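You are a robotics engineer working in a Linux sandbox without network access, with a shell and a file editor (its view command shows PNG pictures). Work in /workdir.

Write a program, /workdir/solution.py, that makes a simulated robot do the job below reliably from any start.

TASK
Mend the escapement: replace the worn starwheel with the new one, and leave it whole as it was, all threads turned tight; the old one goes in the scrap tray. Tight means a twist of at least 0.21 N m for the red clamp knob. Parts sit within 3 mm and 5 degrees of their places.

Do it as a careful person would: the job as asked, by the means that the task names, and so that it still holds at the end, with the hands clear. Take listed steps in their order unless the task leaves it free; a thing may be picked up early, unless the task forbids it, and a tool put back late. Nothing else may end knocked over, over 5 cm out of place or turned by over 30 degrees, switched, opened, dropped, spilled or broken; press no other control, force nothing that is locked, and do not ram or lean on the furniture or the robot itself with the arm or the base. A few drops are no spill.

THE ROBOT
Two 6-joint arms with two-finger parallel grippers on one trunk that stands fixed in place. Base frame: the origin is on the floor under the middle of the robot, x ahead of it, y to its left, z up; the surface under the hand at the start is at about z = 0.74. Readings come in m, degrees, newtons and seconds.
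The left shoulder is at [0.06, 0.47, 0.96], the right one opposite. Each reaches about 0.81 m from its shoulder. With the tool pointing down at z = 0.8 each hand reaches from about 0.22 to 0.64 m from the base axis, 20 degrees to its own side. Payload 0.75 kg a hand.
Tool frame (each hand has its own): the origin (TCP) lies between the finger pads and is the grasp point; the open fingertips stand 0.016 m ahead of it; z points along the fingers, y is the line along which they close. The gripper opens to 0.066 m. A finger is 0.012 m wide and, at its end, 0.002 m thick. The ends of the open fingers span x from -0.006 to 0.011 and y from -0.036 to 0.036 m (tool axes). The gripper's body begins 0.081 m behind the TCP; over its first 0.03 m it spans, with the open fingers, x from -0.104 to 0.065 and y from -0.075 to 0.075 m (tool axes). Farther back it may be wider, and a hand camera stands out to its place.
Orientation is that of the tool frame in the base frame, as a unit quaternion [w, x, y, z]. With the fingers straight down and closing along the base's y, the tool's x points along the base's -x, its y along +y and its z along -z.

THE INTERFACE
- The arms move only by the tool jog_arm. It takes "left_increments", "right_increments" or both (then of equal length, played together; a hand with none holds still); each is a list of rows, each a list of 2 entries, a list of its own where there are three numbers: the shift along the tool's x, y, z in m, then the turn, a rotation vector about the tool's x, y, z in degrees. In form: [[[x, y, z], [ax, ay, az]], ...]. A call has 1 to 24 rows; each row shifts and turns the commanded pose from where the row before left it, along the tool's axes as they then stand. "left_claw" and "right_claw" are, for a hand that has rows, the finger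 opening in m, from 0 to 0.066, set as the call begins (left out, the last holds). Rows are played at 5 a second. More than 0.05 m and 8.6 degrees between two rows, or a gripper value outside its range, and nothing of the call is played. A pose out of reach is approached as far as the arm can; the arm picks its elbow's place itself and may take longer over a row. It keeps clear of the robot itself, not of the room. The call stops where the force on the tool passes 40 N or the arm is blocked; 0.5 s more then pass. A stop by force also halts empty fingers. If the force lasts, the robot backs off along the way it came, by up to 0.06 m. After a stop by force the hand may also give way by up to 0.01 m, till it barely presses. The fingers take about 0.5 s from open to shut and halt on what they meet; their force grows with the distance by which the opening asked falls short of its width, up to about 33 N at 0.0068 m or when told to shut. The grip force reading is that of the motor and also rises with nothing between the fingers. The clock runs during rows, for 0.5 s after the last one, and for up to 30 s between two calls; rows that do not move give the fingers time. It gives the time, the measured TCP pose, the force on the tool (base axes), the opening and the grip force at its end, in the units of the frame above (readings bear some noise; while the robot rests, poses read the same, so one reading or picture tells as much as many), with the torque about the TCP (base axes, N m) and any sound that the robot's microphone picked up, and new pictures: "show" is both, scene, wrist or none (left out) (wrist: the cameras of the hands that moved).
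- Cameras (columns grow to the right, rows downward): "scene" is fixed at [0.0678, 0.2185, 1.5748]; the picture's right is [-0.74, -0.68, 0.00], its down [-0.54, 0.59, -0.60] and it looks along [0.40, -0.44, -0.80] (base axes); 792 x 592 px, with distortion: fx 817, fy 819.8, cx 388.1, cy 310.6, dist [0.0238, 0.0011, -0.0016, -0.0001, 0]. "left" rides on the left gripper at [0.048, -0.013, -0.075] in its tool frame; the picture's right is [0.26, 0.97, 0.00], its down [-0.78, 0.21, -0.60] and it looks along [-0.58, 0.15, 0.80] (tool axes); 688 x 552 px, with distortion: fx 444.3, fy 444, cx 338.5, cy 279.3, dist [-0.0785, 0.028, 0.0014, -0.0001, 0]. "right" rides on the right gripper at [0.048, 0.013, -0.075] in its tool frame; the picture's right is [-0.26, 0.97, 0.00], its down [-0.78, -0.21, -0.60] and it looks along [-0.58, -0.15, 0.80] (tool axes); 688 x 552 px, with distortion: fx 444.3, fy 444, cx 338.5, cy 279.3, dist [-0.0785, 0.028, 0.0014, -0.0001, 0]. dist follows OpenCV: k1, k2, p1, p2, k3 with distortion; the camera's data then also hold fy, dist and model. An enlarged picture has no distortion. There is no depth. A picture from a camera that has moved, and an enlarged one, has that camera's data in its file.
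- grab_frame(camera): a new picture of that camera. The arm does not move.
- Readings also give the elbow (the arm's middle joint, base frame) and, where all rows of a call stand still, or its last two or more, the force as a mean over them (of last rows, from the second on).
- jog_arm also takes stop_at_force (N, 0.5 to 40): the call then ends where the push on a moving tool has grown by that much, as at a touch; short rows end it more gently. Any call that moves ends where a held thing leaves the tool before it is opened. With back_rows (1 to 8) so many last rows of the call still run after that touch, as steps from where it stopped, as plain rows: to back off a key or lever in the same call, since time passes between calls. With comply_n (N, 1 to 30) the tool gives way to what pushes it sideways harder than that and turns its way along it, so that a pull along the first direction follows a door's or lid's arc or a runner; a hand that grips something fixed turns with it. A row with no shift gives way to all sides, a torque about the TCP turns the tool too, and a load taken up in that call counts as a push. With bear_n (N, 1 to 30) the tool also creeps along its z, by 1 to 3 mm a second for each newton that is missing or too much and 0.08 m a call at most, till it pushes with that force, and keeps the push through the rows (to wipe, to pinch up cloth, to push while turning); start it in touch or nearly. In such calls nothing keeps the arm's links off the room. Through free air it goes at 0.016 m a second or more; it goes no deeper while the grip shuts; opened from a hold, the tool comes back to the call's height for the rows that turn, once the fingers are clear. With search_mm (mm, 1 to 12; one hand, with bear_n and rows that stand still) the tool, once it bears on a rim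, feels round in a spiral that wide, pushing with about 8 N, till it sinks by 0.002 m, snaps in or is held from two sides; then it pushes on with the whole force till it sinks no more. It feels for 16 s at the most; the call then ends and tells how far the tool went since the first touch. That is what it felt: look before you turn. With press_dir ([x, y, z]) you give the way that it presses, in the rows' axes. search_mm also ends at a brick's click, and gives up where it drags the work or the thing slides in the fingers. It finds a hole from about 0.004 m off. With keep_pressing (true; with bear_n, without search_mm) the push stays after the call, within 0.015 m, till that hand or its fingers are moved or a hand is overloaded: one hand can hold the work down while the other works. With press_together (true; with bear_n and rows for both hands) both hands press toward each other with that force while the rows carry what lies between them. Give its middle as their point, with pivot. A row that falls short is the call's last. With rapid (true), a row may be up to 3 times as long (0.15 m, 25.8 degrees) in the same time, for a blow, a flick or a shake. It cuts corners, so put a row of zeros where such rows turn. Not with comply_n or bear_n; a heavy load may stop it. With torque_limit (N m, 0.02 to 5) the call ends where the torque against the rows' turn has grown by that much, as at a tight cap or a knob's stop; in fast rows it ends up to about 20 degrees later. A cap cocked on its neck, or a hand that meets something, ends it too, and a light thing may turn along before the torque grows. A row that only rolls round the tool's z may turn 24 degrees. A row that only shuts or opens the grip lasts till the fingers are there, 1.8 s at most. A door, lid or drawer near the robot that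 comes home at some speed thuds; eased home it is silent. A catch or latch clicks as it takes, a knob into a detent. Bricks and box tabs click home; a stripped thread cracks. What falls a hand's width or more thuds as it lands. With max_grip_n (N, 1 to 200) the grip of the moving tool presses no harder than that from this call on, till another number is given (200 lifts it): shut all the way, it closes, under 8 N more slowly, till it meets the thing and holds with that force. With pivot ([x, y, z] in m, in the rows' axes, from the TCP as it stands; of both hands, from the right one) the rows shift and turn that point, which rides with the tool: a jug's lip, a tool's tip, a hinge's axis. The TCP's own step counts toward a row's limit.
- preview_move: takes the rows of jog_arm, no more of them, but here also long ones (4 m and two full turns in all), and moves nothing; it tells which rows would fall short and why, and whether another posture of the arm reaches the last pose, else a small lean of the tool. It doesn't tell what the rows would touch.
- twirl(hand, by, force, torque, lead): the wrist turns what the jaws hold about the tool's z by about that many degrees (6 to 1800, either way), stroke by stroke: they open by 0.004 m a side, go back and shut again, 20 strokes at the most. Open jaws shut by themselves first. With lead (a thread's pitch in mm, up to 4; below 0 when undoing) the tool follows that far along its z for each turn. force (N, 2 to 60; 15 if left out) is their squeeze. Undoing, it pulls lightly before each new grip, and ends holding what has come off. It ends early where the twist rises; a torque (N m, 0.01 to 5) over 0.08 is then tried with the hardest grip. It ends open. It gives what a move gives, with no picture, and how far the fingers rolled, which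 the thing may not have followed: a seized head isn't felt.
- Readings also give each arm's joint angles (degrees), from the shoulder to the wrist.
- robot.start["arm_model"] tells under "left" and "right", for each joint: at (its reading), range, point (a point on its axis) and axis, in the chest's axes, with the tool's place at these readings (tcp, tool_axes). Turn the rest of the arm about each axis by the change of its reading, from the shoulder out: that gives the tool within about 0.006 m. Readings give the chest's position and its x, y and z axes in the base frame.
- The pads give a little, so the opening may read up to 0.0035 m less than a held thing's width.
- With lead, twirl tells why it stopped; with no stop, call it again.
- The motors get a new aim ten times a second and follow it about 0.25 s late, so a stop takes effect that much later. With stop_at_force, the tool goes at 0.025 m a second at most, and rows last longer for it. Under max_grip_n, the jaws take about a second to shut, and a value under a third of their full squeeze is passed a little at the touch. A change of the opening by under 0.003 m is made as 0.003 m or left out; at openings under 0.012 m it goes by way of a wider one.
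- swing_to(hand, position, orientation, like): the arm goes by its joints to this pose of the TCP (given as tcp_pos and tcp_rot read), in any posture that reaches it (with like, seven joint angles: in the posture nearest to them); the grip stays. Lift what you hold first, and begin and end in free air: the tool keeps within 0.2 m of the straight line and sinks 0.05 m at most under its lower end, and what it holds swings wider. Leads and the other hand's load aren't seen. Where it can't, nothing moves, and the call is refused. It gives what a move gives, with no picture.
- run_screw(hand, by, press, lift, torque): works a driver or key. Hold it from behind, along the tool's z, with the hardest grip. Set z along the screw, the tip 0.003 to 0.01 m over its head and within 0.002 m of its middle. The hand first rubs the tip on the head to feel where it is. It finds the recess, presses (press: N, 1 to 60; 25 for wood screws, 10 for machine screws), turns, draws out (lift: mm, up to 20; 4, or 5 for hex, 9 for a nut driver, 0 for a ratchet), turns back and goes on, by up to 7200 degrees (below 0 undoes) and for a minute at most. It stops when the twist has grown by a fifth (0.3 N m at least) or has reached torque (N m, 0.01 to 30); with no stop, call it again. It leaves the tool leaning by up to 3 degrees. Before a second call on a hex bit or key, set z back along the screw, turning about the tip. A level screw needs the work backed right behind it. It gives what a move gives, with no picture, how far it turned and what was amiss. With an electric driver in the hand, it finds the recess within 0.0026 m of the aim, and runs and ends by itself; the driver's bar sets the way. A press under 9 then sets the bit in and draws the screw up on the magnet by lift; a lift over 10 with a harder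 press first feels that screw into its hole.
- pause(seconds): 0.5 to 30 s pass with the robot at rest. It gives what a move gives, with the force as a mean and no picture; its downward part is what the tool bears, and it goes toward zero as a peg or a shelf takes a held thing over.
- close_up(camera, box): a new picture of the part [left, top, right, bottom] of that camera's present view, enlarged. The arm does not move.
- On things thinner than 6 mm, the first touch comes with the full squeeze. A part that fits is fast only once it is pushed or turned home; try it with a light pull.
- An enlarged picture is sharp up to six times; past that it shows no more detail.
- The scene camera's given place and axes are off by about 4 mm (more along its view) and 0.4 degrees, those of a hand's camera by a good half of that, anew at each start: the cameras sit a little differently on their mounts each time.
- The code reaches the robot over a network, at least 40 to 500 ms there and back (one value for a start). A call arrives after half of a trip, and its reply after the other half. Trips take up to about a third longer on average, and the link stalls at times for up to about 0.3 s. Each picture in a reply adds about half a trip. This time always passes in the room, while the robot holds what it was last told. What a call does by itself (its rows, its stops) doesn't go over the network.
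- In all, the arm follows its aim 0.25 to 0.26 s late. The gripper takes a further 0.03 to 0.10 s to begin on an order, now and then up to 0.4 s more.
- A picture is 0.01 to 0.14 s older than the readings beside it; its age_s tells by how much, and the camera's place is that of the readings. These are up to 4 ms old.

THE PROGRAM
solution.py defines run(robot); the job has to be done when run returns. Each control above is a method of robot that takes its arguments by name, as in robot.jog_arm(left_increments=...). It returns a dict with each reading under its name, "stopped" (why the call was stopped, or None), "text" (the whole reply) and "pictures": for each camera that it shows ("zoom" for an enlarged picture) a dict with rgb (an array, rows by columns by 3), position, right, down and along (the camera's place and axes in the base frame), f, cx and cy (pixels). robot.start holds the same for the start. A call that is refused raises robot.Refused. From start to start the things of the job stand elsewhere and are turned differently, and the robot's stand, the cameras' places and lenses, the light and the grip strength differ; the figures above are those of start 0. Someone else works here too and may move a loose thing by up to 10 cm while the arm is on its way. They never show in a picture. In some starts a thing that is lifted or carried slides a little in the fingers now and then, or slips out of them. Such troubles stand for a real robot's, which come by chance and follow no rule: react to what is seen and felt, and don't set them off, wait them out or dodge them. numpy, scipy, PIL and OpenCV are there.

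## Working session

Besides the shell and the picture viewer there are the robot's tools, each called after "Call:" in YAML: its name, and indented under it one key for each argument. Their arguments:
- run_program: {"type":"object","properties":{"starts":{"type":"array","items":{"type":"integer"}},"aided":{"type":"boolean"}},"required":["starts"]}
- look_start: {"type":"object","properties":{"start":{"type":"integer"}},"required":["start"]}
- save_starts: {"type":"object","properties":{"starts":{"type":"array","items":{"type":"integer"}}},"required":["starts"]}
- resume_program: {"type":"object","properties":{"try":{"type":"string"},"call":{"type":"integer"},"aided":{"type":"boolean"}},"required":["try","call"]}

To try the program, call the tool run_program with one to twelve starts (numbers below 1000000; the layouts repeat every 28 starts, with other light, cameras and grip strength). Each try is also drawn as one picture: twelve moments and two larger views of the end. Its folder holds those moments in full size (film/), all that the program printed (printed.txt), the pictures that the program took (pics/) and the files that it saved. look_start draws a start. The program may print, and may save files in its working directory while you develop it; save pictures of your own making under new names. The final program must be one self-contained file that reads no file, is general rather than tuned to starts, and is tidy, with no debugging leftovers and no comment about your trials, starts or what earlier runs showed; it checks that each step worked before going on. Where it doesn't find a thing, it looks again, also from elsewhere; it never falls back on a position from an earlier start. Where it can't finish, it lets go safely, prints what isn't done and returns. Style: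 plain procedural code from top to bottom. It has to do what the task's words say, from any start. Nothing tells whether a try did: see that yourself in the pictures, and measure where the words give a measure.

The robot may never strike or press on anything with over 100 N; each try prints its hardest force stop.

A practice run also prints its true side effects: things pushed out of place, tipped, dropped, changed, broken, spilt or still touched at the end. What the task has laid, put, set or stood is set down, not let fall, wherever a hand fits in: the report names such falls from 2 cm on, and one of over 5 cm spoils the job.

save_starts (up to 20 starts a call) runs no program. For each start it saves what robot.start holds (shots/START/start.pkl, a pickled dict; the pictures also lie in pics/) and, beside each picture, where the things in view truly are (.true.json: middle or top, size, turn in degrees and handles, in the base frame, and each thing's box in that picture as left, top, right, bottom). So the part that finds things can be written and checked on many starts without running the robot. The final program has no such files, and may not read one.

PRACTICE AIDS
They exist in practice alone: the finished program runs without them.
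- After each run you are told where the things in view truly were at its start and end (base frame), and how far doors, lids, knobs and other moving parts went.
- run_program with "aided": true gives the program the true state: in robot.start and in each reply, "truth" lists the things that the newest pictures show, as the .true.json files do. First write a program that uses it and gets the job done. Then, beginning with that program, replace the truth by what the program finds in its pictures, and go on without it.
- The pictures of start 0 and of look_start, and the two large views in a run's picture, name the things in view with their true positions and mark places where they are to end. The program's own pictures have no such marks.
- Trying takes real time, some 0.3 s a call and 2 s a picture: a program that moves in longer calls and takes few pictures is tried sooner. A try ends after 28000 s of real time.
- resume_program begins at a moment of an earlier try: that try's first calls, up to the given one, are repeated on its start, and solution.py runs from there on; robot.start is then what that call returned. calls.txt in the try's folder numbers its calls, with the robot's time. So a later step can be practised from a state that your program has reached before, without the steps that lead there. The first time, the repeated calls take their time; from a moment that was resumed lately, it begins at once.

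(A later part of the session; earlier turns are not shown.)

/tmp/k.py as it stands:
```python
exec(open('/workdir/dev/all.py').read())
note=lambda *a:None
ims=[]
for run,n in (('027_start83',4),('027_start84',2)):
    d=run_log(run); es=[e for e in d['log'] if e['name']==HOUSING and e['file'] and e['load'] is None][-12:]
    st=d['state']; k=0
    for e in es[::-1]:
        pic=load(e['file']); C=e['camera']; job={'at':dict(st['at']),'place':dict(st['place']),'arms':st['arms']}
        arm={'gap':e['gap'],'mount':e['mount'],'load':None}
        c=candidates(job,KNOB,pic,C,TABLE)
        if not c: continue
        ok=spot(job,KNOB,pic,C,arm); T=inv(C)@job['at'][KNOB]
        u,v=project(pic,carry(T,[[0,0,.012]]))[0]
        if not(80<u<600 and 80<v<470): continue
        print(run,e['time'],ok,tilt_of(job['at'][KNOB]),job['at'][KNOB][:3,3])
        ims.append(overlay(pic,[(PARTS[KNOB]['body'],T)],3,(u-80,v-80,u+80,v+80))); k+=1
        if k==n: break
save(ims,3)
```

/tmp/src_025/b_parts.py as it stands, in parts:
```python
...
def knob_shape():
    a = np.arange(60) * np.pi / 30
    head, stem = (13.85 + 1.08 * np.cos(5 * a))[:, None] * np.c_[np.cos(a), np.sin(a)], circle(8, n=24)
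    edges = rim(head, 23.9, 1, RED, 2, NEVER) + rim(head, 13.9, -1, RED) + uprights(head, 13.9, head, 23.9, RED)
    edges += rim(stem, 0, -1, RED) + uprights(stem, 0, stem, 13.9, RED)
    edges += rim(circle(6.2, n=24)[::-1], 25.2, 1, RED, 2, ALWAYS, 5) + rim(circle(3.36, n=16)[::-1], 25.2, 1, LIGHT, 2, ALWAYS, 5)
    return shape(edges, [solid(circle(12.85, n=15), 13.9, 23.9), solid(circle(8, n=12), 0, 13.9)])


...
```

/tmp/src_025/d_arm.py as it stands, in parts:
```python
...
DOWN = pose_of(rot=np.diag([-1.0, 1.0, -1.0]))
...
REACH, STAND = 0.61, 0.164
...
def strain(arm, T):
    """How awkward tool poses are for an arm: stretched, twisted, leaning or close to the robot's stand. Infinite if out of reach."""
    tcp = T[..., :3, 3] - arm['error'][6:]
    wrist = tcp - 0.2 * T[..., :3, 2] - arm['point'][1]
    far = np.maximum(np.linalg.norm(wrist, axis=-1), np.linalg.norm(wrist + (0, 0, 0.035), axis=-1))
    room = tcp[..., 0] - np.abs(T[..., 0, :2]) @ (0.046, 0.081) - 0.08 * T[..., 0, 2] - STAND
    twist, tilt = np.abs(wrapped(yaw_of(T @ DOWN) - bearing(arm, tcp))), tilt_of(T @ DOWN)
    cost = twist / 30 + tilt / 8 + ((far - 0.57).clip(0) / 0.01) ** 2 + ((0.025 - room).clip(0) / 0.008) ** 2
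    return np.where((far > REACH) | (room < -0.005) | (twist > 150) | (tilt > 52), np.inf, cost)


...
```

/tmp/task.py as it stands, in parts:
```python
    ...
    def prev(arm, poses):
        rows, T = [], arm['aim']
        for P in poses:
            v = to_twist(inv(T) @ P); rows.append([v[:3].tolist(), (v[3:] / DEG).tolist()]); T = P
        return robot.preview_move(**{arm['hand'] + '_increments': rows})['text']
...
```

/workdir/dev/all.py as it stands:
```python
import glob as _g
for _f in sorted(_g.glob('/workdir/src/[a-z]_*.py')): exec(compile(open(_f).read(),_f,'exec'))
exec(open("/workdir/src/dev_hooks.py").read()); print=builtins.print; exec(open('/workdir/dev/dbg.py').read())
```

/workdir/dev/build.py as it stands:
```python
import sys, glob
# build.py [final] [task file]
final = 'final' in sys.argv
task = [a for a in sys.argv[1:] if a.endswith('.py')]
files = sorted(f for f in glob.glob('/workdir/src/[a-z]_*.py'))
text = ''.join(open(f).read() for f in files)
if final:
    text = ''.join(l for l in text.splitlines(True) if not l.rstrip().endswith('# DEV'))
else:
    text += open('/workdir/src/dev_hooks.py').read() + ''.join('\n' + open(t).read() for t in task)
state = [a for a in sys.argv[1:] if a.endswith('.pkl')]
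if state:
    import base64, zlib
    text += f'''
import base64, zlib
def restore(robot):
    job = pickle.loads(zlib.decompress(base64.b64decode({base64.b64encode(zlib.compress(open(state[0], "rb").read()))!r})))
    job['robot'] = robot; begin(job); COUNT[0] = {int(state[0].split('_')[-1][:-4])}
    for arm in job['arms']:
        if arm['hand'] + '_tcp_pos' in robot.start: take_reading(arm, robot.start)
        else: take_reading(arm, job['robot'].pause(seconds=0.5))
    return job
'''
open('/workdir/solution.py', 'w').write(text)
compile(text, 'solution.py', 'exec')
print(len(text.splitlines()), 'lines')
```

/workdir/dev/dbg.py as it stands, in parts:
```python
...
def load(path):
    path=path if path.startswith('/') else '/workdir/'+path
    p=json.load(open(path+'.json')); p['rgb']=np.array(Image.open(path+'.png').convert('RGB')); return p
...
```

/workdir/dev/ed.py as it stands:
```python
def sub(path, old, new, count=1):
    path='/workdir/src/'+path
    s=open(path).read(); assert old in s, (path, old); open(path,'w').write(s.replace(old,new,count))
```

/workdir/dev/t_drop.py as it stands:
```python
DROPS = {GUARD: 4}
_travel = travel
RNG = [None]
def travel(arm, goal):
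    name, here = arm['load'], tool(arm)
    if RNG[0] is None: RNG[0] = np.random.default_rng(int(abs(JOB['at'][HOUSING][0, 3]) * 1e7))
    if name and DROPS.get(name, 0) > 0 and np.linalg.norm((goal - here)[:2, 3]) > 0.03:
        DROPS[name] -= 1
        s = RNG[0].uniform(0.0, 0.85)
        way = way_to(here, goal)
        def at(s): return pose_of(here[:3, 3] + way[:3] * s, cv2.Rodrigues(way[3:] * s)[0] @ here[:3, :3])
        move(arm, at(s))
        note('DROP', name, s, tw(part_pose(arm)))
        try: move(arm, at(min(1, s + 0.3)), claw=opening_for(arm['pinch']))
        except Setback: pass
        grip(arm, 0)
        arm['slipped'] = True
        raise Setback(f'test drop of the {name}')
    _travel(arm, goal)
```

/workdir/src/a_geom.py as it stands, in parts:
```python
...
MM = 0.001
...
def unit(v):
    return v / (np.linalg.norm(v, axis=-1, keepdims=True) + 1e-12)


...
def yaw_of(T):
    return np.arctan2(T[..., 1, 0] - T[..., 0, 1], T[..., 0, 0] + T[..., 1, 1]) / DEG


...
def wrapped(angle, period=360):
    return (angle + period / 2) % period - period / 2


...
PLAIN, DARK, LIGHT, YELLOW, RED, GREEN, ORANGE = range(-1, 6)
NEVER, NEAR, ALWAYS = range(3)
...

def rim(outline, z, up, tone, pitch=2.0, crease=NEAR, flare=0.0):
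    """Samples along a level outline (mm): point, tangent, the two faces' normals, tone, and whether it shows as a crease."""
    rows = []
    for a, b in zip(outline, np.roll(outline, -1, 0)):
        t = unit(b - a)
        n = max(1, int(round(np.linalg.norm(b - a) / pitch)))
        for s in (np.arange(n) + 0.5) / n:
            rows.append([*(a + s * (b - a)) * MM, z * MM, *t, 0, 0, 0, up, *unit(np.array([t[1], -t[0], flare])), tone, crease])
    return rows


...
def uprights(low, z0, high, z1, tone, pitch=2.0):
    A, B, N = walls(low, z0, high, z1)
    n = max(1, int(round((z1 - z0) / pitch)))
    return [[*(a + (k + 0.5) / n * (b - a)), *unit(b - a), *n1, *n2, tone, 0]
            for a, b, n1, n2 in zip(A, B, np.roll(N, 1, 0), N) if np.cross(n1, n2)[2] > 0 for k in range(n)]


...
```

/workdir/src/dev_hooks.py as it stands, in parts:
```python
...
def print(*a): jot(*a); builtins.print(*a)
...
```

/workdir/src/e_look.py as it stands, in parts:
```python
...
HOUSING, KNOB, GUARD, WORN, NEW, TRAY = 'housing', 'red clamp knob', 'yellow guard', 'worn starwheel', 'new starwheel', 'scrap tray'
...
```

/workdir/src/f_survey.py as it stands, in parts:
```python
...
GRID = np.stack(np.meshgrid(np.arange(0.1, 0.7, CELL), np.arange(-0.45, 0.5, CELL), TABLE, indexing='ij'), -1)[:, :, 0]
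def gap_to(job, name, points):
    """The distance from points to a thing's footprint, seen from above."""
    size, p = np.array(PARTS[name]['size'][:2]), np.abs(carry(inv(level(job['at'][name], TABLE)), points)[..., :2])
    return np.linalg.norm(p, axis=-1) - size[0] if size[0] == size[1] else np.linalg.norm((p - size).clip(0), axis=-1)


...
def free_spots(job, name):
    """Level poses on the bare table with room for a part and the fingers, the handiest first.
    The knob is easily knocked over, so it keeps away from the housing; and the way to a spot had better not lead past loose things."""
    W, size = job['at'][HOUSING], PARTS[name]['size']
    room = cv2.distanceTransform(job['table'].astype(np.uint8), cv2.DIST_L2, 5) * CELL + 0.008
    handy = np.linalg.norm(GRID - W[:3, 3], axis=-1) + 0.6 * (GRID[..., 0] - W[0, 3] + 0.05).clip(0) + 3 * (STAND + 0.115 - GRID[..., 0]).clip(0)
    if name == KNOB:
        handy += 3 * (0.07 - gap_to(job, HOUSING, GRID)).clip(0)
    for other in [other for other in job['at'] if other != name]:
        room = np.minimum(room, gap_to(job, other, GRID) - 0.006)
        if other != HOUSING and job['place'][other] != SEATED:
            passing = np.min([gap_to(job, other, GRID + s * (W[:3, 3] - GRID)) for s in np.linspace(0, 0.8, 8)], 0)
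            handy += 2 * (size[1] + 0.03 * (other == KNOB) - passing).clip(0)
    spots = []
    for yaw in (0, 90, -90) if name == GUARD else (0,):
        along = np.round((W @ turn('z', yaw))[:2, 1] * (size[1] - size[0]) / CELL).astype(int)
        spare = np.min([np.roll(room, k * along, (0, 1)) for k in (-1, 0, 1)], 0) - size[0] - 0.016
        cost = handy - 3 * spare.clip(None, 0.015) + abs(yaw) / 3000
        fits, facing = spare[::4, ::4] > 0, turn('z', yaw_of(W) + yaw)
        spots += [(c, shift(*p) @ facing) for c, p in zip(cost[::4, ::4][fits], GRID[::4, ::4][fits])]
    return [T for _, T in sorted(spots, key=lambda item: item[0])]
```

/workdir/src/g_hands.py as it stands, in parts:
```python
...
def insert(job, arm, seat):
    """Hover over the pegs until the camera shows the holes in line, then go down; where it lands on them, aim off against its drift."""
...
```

View /tmp/a.png

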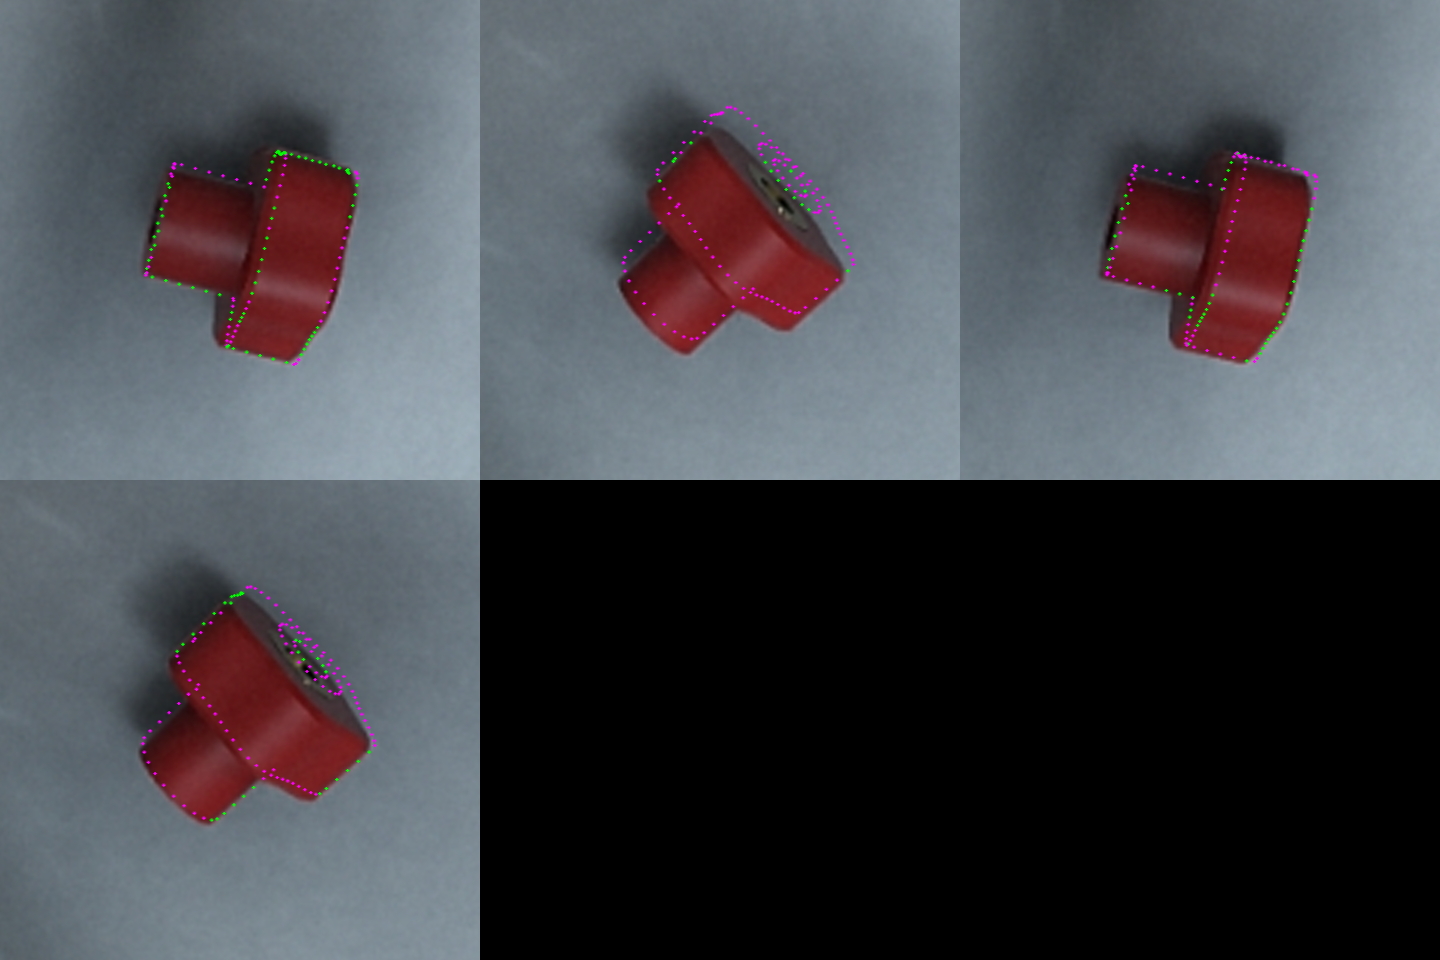

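```bash
cd /workdir && cat > /tmp/p.py <<'EOF'
exec(open('/workdir/dev/all.py').read())
import re,collections
o=pickle.load(open('runs/028_start0/prev.pkl','rb'))
R=[]
for T,c,t in o:
    room = T[0,3] - np.abs(T[0,:2]) @ (0.046, 0.081) - 0.08*T[0,2] - STAND
    w=T[:3,3]-0.2*T[:3,2]; out=unit((T[:3,3]-(0.06,-.47,0))[:2])
    kind='ok' if 'every' in t else 'body' if 'body' in t else re.search(r'row \d+: ([^;(]*)',t).group(1)
    R.append((kind,c,room,w[0],w[1],T[0,0],T[0,2],out@T[:2,2],out[0]*T[1,2]-out[1]*T[0,2],np.linalg.norm(w[:2]-(0.06,-.47)),wrapped(yaw_of(T@DOWN)-np.degrees(np.arctan2(out[1],out[0])))))
for k in sorted({r[0] for r in R}):
    A=np.array([r[1:] for r in R if r[0]==k]); print(k,len(A)); 
    np.set_printoptions(precision=3,suppress=True)
    print(' cost room wx wy T00 T02 outlean sidelean wdist twist'); print(np.percentile(A,[0,10,50,90,100],axis=0))
ok=np.array([r[1:] for r in R if r[0]=='ok']); b=np.array([r[1:] for r in R if r[0]=='body'])
for k in (0.03,0.05,0.07,0.1,0.14):
    f=lambda A:A[:,1]-k*A[:,5].clip(0)
    print(k,'max of bad',f(b).max().round(3),'ok lost',(f(ok)<f(b).max()).sum())
EOF
python /tmp/p.py
```

```text
body 30
 cost room wx wy T00 T02 outlean sidelean wdist twist
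[[   6.594   -0.005    0.139   -0.301   -0.902    0.06    -0.318   -0.739    0.208 -125.053]
 [   7.096   -0.003    0.149   -0.216   -0.632    0.182   -0.079   -0.688    0.276  -68.473]
 [   9.971    0.013    0.189   -0.073    0.783    0.525    0.236   -0.45     0.421  113.126]
 [  18.855    0.054    0.23     0.029    0.9      0.64     0.412   -0.246    0.514  131.348]
 [  21.445    0.056    0.239    0.121    0.93     0.762    0.458    0.105    0.6    141.819]]
joint 2 at its end  15
 cost room wx wy T00 T02 outlean sidelean wdist twist
[[  11.421    0.008    0.227   -0.049   -0.946   -0.527   -0.64    -0.749    0.587 -147.716]
 [  12.914    0.029    0.235   -0.002   -0.672   -0.432   -0.547   -0.7      0.593 -118.837]
 [  16.757    0.124    0.327    0.066   -0.222    0.02    -0.322   -0.324    0.599   -1.804]
 [  23.115    0.163    0.439    0.102    0.849    0.543    0.087    0.262    0.606  109.54 ]
 [  23.625    0.192    0.478    0.112    0.889    0.673    0.173    0.401    0.609  141.237]]
joint 2, 5 at its end  1
 cost room wx wy T00 T02 outlean sidelean wdist twist
[[ 15.116   0.032   0.317   0.076  -0.517  -0.262  -0.443   0.094   0.603 -11.982]
 [ 15.116   0.032   0.317   0.076  -0.517  -0.262  -0.443   0.094   0.603 -11.982]
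 [ 15.116   0.032   0.317   0.076  -0.517  -0.262  -0.443   0.094   0.603 -11.982]
 [ 15.116   0.032   0.317   0.076  -0.517  -0.262  -0.443   0.094   0.603 -11.982]
 [ 15.116   0.032   0.317   0.076  -0.517  -0.262  -0.443   0.094   0.603 -11.982]]
joint 5 at its end  3
 cost room wx wy T00 T02 outlean sidelean wdist twist
[[ 10.815   0.015   0.298  -0.014  -0.64   -0.567  -0.755  -0.052   0.582 -15.987]
 [ 12.266   0.041   0.327  -0.011  -0.625  -0.546  -0.74   -0.01    0.587 -15.93 ]
 [ 18.072   0.145   0.443  -0.002  -0.565  -0.46   -0.681   0.158   0.604 -15.7  ]
 [ 19.814   0.148   0.453   0.049  -0.302  -0.311  -0.586   0.188   0.605   0.013]
 [ 20.249   0.149   0.456   0.061  -0.237  -0.274  -0.562   0.195   0.605   3.942]]
joint 6 at its end  2
 cost room wx wy T00 T02 outlean sidelean wdist twist
[[  6.882   0.016   0.159  -0.397  -0.702   0.278   0.575  -0.42    0.189 -36.142]
 [  6.954   0.019   0.166  -0.386  -0.661   0.321   0.579  -0.349   0.19  -30.01 ]
 [  7.24    0.031   0.196  -0.345  -0.5     0.495   0.596  -0.065   0.196  -5.479]
 [  7.527   0.044   0.226  -0.303  -0.338   0.669   0.613   0.219   0.201  19.052]
 [  7.598   0.047   0.234  -0.293  -0.298   0.712   0.617   0.29    0.203  25.184]]
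ok 440
 cost room wx wy T00 T02 outlean sidelean wdist twist
[[   2.003   -0.002    0.156   -0.441   -0.963   -0.736   -0.695   -0.761    0.2   -149.867]
 [   4.046    0.026    0.242   -0.316   -0.81    -0.516   -0.409   -0.495    0.318 -125.648]
 [   6.782    0.095    0.34    -0.147   -0.246   -0.046    0.07     0.187    0.451  -18.459]
 [   9.811    0.176    0.456   -0.003    0.764    0.485    0.47     0.569    0.548  115.795]
 [  18.025    0.26     0.554    0.108    0.962    0.74     0.72     0.746    0.595  148.737]]
the arm can't take that pose from this posture 8
 cost room wx wy T00 T02 outlean sidelean wdist twist
[[ 4.882  0.006  0.188 -0.373 -0.659  0.28   0.624 -0.065  0.161 -5.186]
 [ 5.093  0.016  0.199 -0.368 -0.603  0.368  0.638 -0.056  0.172 -4.775]
 [ 5.917  0.048  0.241 -0.294 -0.535  0.51   0.72  -0.011  0.251 -0.79 ]
 [ 8.058  0.098  0.266 -0.23  -0.404  0.593  0.732  0.07   0.323  5.436]
 [11.787  0.131  0.294 -0.16  -0.259  0.605  0.733  0.076  0.357  5.949]]
the arm is stretched 1
 cost room wx wy T00 T02 outlean sidelean wdist twist
[[  20.17     0.195    0.488   -0.043   -0.599   -0.37     0.092    0.517    0.605 -100.056]
 [  20.17     0.195    0.488   -0.043   -0.599   -0.37     0.092    0.517    0.605 -100.056]
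 [  20.17     0.195    0.488   -0.043   -0.599   -0.37     0.092    0.517    0.605 -100.056]
 [  20.17     0.195    0.488   -0.043   -0.599   -0.37     0.092    0.517    0.605 -100.056]
 [  20.17     0.195    0.488   -0.043   -0.599   -0.37     0.092    0.517    0.605 -100.056]]
0.03 max of bad 0.042 ok lost 90
0.05 max of bad 0.034 ok lost 79
0.07 max of bad 0.026 ok lost 69
0.1 max of bad 0.014 ok lost 60
0.14 max of bad -0.002 ok lost 45
```

```bash
cd /workdir && cat > /tmp/e3.py <<'EOF'
import sys; sys.path.insert(0,'dev')
from ed import sub
sub('d_arm.py', "- 0.08 * T[..., 0, 2] - STAND", "- np.maximum(0.08 * T[..., 0, 2], 0.28 * T[..., 0, 2] - 0.04) - STAND")
sub('d_arm.py', "(twist > 150) | (tilt > 52), np.inf", "(twist > 150) | (tilt > np.minimum(52, 110 * far)), np.inf")
sub('f_survey.py', "handy += 3 * (0.07 - gap_to(job, HOUSING, GRID)).clip(0)", "handy += 3 * (0.13 - gap_to(job, HOUSING, GRID)).clip(0)")
sub('f_survey.py', "size[1] + 0.03 * (other == KNOB)", "size[1] + 0.05 * (other == KNOB)")
EOF
python /tmp/e3.py; (python dev/plans.py 0 1 2 3 4 5 6 8 9 13 & python dev/plans.py 15 16 17 18 23 24 25 26 27; wait) 2>&1 | sort -n | cut -c1-150; cat dev/knob.py | head -60
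```

```text
0 red>tab R45/0 551,354 @31,-22 | yel>tab R90/0 584,513 @32,-3 | wor>tra R45/5 567,456 | new>hou L-45/15 490,578 | yel>hou R90/0 513,584 | red>hou R45
1 red>tab R60/0 557,396 @34,-19 | yel>tab L-90/0 561,503 @28,2 | wor>tra R60/5 577,476 | new>hou L0/0 332,561 | yel>hou L-90/0 503,561 | red>hou R45/0
2 red>tab R45/0 516,376 @39,-29 | yel>tab R90/0 547,470 @32,-8 | wor>tra R45/0 548,463 | new>tab L-45/0 562,515 @38,7 | new>hou R60/15 576,496 | yel>h
3 red>tab R45/0 518,326 @27,-22 | yel>tab R90/0 552,485 @28,-4 | wor>tra R60/0 554,411 | new>hou R0/0 564,553 | yel>hou R90/0 485,552 | red>hou R30/0 
4 red>tab R45/0 481,283 @27,-28 | yel>tab R90/0 514,450 @28,-8 | wor>tra R45/0 515,381 | new>tab L-45/0 517,491 @34,7 | new>hou R60/10 575,482 | yel>h
5 red>tab R45/0 588,433 @39,-19 | yel>tab L-90/0 591,521 @32,2 | wor>tra R45/15 570,477 | new>hou L-45/5 424,575 | yel>hou L-90/0 521,591 | red>hou R4
6 red>tab R45/0 588,433 @39,-19 | yel>tab L-90/0 591,574 @32,-4 | wor>tra R45/15 570,484 | new>hou L-45/5 434,575 | yel>hou L-90/0 574,591 | red>hou R
8 red>tab L-45/0 585,424 @30,12 | yel>tab L-90/0 557,548 @37,2 | wor>tab L-45/0 558,522 @28,0 | wor>tra R75/10 486,574 | new>hou L-30/0 441,558 | yel>
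9 red>tab L-45/0 516,583 @28,-7 | yel>tab L-90/0 483,415 @28,12 | wor>tab L-45/5 467,573 @37,-3 | wor>tra R60/10 505,568 | new>hou L-45/0 405,485 | ye
13 red>tab L-45/0 585,424 @30,12 | yel>tab L-90/0 557,548 @37,2 | wor>tab L-45/0 558,522 @28,0 | wor>tra R75/15 469,568 | new>hou L-30/0 379,558 | yel
15 red>tab L-45/0 516,583 @28,-7 | yel>tab L-90/0 483,415 @28,12 | wor>tab L-45/0 485,517 @29,1 | wor>tra R60/0 535,523 | new>hou L-45/0 380,485 | yel
16 red>tab L-45/0 587,381 @39,28 | yel>tab L-90/0 554,479 @32,7 | wor>tab L-45/5 538,571 @33,-5 | wor>tra R60/0 502,541 | new>hou L-45/0 504,556 | yel
17 red>tab L-60/0 527,298 @29,28 | yel>tab L-90/0 491,546 @46,10 | wor>tra R60/10 576,508 | new>hou L-60/0 574,492 | yel>hou L-90/0 546,491 | red>hou 
18 red>tab R45/0 516,376 @39,-29 | yel>tab R90/0 547,430 @32,-13 | wor>tra R45/0 548,506 | new>hou R45/0 506,548 | yel>hou R90/0 430,547 | red>hou R30
23 red>tab L-45/0 550,291 @28,28 | yel>tab L-90/0 519,504 @32,4 | wor>tab L-45/10 484,575 @32,-8 | wor>tra R60/0 472,558 | new>hou L-45/0 393,521 | ye
24 red>tab R60/0 487,458 @45,-23 | yel>tab L-90/0 576,396 @29,15 | wor>tra R60/0 525,354 | new>hou L-45/0 516,577 | yel>hou L-90/0 396,576 | red>hou R
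25 red>tab L-60/0 570,332 @29,23 | yel>tab R90/0 567,388 @29,-16 | wor>tra R60/0 568,474 | new>hou L0/0 408,533 | yel>hou R90/0 388,567 | red>hou L-45
26 red>tab R60/0 487,311 @27,-24 | yel>tab L-90/0 576,393 @27,14 | wor>tra R60/0 525,402 | new>hou L-60/0 442,577 | yel>hou L-90/0 393,576 | red>hou R
27 red>tab R45/0 551,402 @39,-24 | yel>tab R90/0 584,513 @32,-3 | wor>tra R45/5 567,497 | new>hou L-45/15 587,578 | yel>hou R90/0 513,584 | red>hou R3
import glob,re,sys
for d in sorted(sum([glob.glob(f'/workdir/runs/{a}*') for a in sys.argv[1:]],[])):
    f=d+'/notes.txt' if glob.glob(d+'/notes.txt') else d+'/printed.txt'
    L=open(f).read().split('\n')
    idx=[i for i,l in enumerate(L) if 'red clamp knob in call' in l]
    for i in idx:
        out=[re.sub(r'\s+',' ',L[i-1]).split('[')[1].split()[2]]; z=None
        for l in L[i+1:]:
            if l.startswith('====='): break
            m=re.search(r'(gripped|stroke) t .*tool \[(.*?)\].*F \[(.*?)\]',l)
            if m:
                zz=float(m[2].split()[2]); F=float(m[3].split(',')[2])
                if m[1]=='stroke' and z: out.append(f'({zz-z:+.1f},F{F:.0f})')
                z=zz
            if 'knob height' in l: out.append(l.split('[')[1].strip(' ]').split()[2])
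        print(d.split('/')[-1],' '.join(out))
    out=[]
    for l in L:
        if 'knob held' in l: break
        if 'knob height' in l: out.append(l.split('[')[1].strip(' ]').split()[2])
        if 'rise' in l: out.append('r'+l.split('[')[1].strip(' ]').split()[2].strip(']'))
    print('      undo',' '.join(out))
```

```bash
cd /workdir && cat > /tmp/e4.py <<'EOF'
import sys; sys.path.insert(0,'dev')
from ed import sub
sub('f_survey.py', "handy += 3 * (0.13 - gap_to", "handy += 3 * (0.12 - gap_to")
sub('b_parts.py', "crease=NEAR, flare=0.0):", "crease=NEAR, flare=0.0, bevel=0.0):")
sub('b_parts.py', """        t = unit(b - a)
        n = max(1, int(round(np.linalg.norm(b - a) / pitch)))
        for s in (np.arange(n) + 0.5) / n:
            rows.append([*(a + s * (b - a)) * MM, z * MM, *t, 0, 0, 0, up, *unit(np.array([t[1], -t[0], flare])), tone, crease])
""", """        t = unit(b - a)
        out, n = np.array([t[1], -t[0]]), max(1, int(round(np.linalg.norm(b - a) / pitch)))
        for s in (np.arange(n) + 0.5) / n:
            rows.append([*(a + s * (b - a)) * MM, z * MM, *t, 0, *unit(np.r_[bevel * out, up]), *unit(np.r_[out, flare]), tone, crease])
""")
sub('b_parts.py', """    edges = rim(head, 23.9, 1, RED, 2, NEVER) + rim(head, 13.9, -1, RED) + uprights(head, 13.9, head, 23.9, RED)
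    edges += rim(stem, 0, -1, RED) + uprights(stem, 0, stem, 13.9, RED)
""", """    edges = rim(head, 23.9, 1, RED, 2, NEVER) + rim(head, 13.9, -1, RED, 2, NEVER, bevel=0.6) + uprights(head, 13.9, head, 23.9, RED)
    edges += rim(0.94 * head, 12.2, -1, RED, 2, NEVER, -1 / 0.6) + rim(stem, 0, -1, RED) + uprights(stem, 0, stem, 12.2, RED)
""")
EOF
python /tmp/e4.py; sed -i 's/^note=lambda.*/note=lambda *a: a[2]==(0,90) and print(*a)/' /tmp/k.py; python /tmp/k.py
```

```text
   spot red clamp knob (0, 90) [ 293.78  -29.63  751.08  100.12  -29.81 -107.92] 0.625 77
027_start83 1047.7 True 84.4637641172574 [ 0.29 -0.03  0.75]
   spot red clamp knob (0, 90) [ 298.42  -29.77  754.49  108.86  -37.87 -101.62] 0.5323741007194245 74
027_start83 1042.0 False 84.36931467167025 [ 0.29 -0.03  0.75]
   spot red clamp knob (0, 90) [ 294.85  -29.83  757.69 -117.48  -13.08  133.28] 0.5056179775280899 72
027_start83 1028.0 False 84.36931467167025 [ 0.29 -0.03  0.75]
   spot red clamp knob (0, 90) [ 297.3   -30.2   752.66  107.7   -38.89 -100.09] 0.5179856115107914 72
027_start83 1022.6 False 84.36931467167025 [ 0.29 -0.03  0.75]
   spot red clamp knob (0, 90) [262.43 -32.98 756.12  99.34 -12.9  -62.88] 0.6447368421052632 59
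   spot red clamp knob (0, 90) [261.48 -24.54 727.33  96.12  -0.38 -76.73] 0.6618705035971223 92
   spot red clamp knob (0, 90) [262.76 -34.48 744.23 103.16  18.23 -88.42] 0.9090909090909091 41
   spot red clamp knob (0, 90) [262.17 -29.44 740.2   90.76  -6.95 -70.77] 0.8405797101449275 58
   spot red clamp knob (0, 90) [258.57 -34.47 758.87  97.07  33.43 -76.31] 0.6071428571428571 17Traceback (most recent call last):
  File "/tmp/e4.py", line 4, in <module>
    sub('b_parts.py', "crease=NEAR, flare=0.0):", "crease=NEAR, flare=0.0, bevel=0.0):")
    ~~~^^^^^^^^^^^^^^^^^^^^^^^^^^^^^^^^^^^^^^^^^^^^^^^^^^^^^^^^^^^^^^^^^^^^^^^^^^^^^^^^^
  File "/workdir/dev/ed.py", line 3, in sub
    s=open(path).read(); assert old in s, (path, old); open(path,'w').write(s.replace(old,new,count))
                                ^^^^^^^^
AssertionError: ('/workdir/src/b_parts.py', 'crease=NEAR, flare=0.0):')
```

View /tmp/a.png

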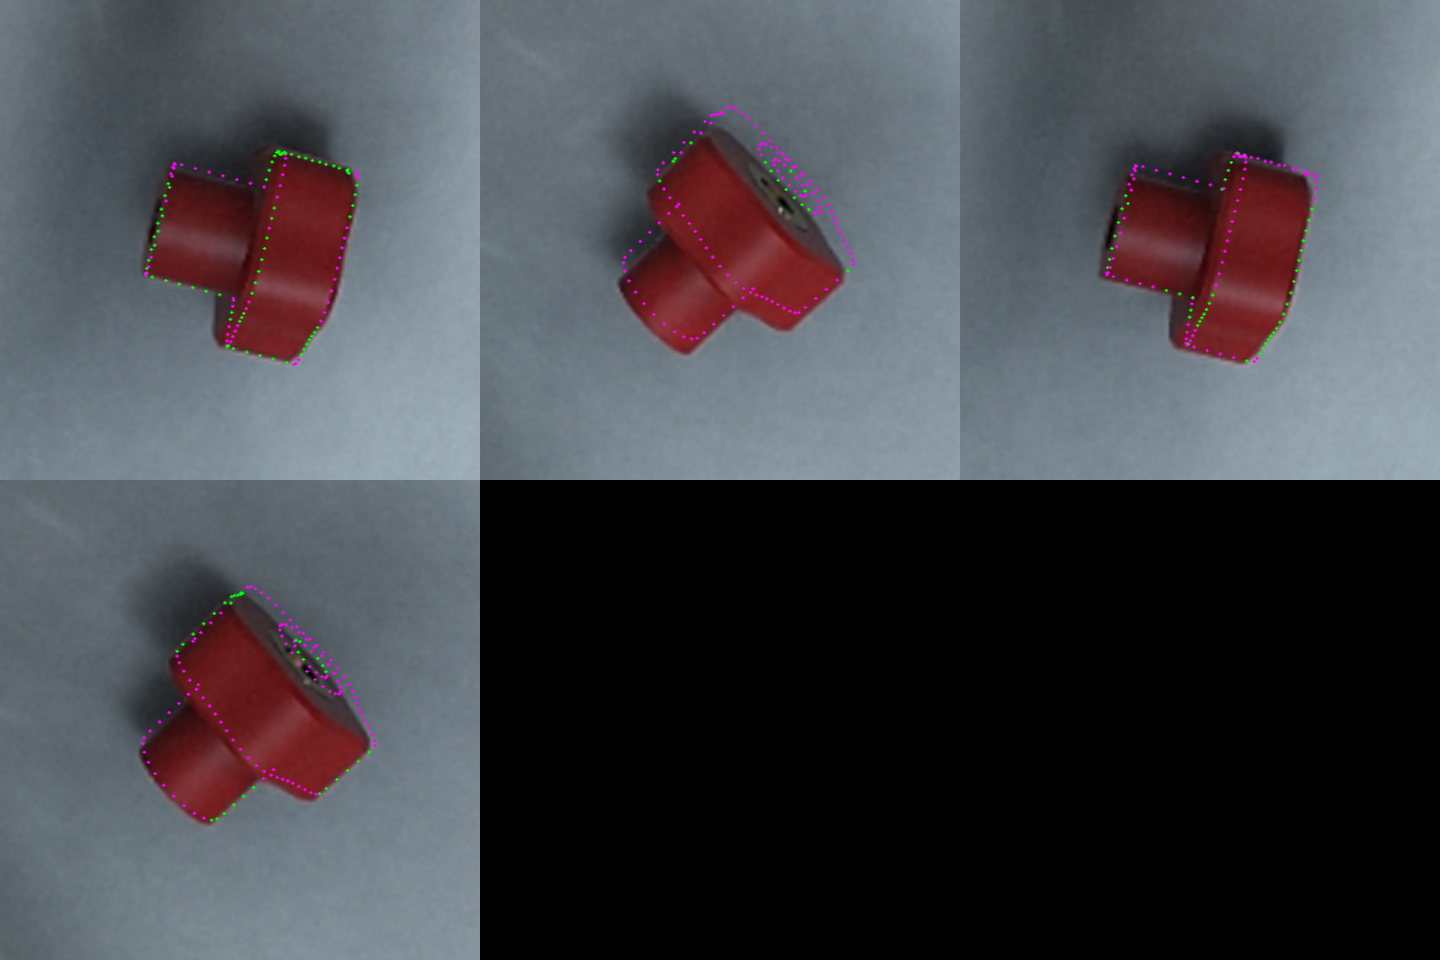

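```bash
cd /workdir && sed -i '/^sub(.f_survey/d' /tmp/e4.py && python - <<'EOF'
s=open('/tmp/e4.py').read()
s=s.replace("sub('b_parts.py', \"crease","sub('a_geom.py', \"crease").replace("sub('b_parts.py', \"\"\"        t = unit","sub('a_geom.py', \"\"\"        t = unit")
open('/tmp/e4.py','w').write(s)
EOF
python /tmp/e4.py; python /tmp/k.py
```

```text
   spot red clamp knob (0, 90) [ 293.42  -28.57  748.84  107.34  -32.85 -103.2 ] 0.6976744186046512 61
027_start83 1047.7 True 91.29471214138665 [ 0.29 -0.03  0.75]
   spot red clamp knob (0, 90) [297.76 -28.03 750.   110.71 -38.49 -97.38] 0.5423728813559322 64
027_start83 1042.0 False 84.36931467167025 [ 0.29 -0.03  0.75]
   spot red clamp knob (0, 90) [ 293.26  -27.47  749.21  108.47  -32.12 -104.73] 0.7325581395348837 65
027_start83 1028.0 True 91.32355317548615 [ 0.29 -0.03  0.75]
   spot red clamp knob (0, 90) [297.29 -28.38 747.5  111.91 -38.52 -97.31] 0.460431654676259 64
027_start83 1022.6 False 84.36931467167025 [ 0.29 -0.03  0.75]
   spot red clamp knob (0, 90) [261.8  -34.64 752.64  95.05 -14.72 -62.28] 0.75 64
   spot red clamp knob (0, 90) [261.3  -26.28 734.28 100.01  -3.33 -72.47] 0.6402877697841727 89
   spot red clamp knob (0, 90) [261.63 -34.2  752.01  94.94  -4.26 -73.26] 1.0 33
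   spot red clamp knob (0, 90) [ 262.7   -33.86  757.31  100.58   40.69 -105.3 ] 0.7384615384615385 48
   spot red clamp knob (0, 90) [235.   -58.64 755.8  -17.41  94.89  49.03] 0.8695652173913043 20
```

```bash
cd /workdir && sed -i 's/^DROPS = .*/DROPS = {KNOB: 2, NEW: 2, WORN: 1}/' dev/t_drop.py && python dev/build.py dev/t_drop.py
```

```text
1484 lines
```

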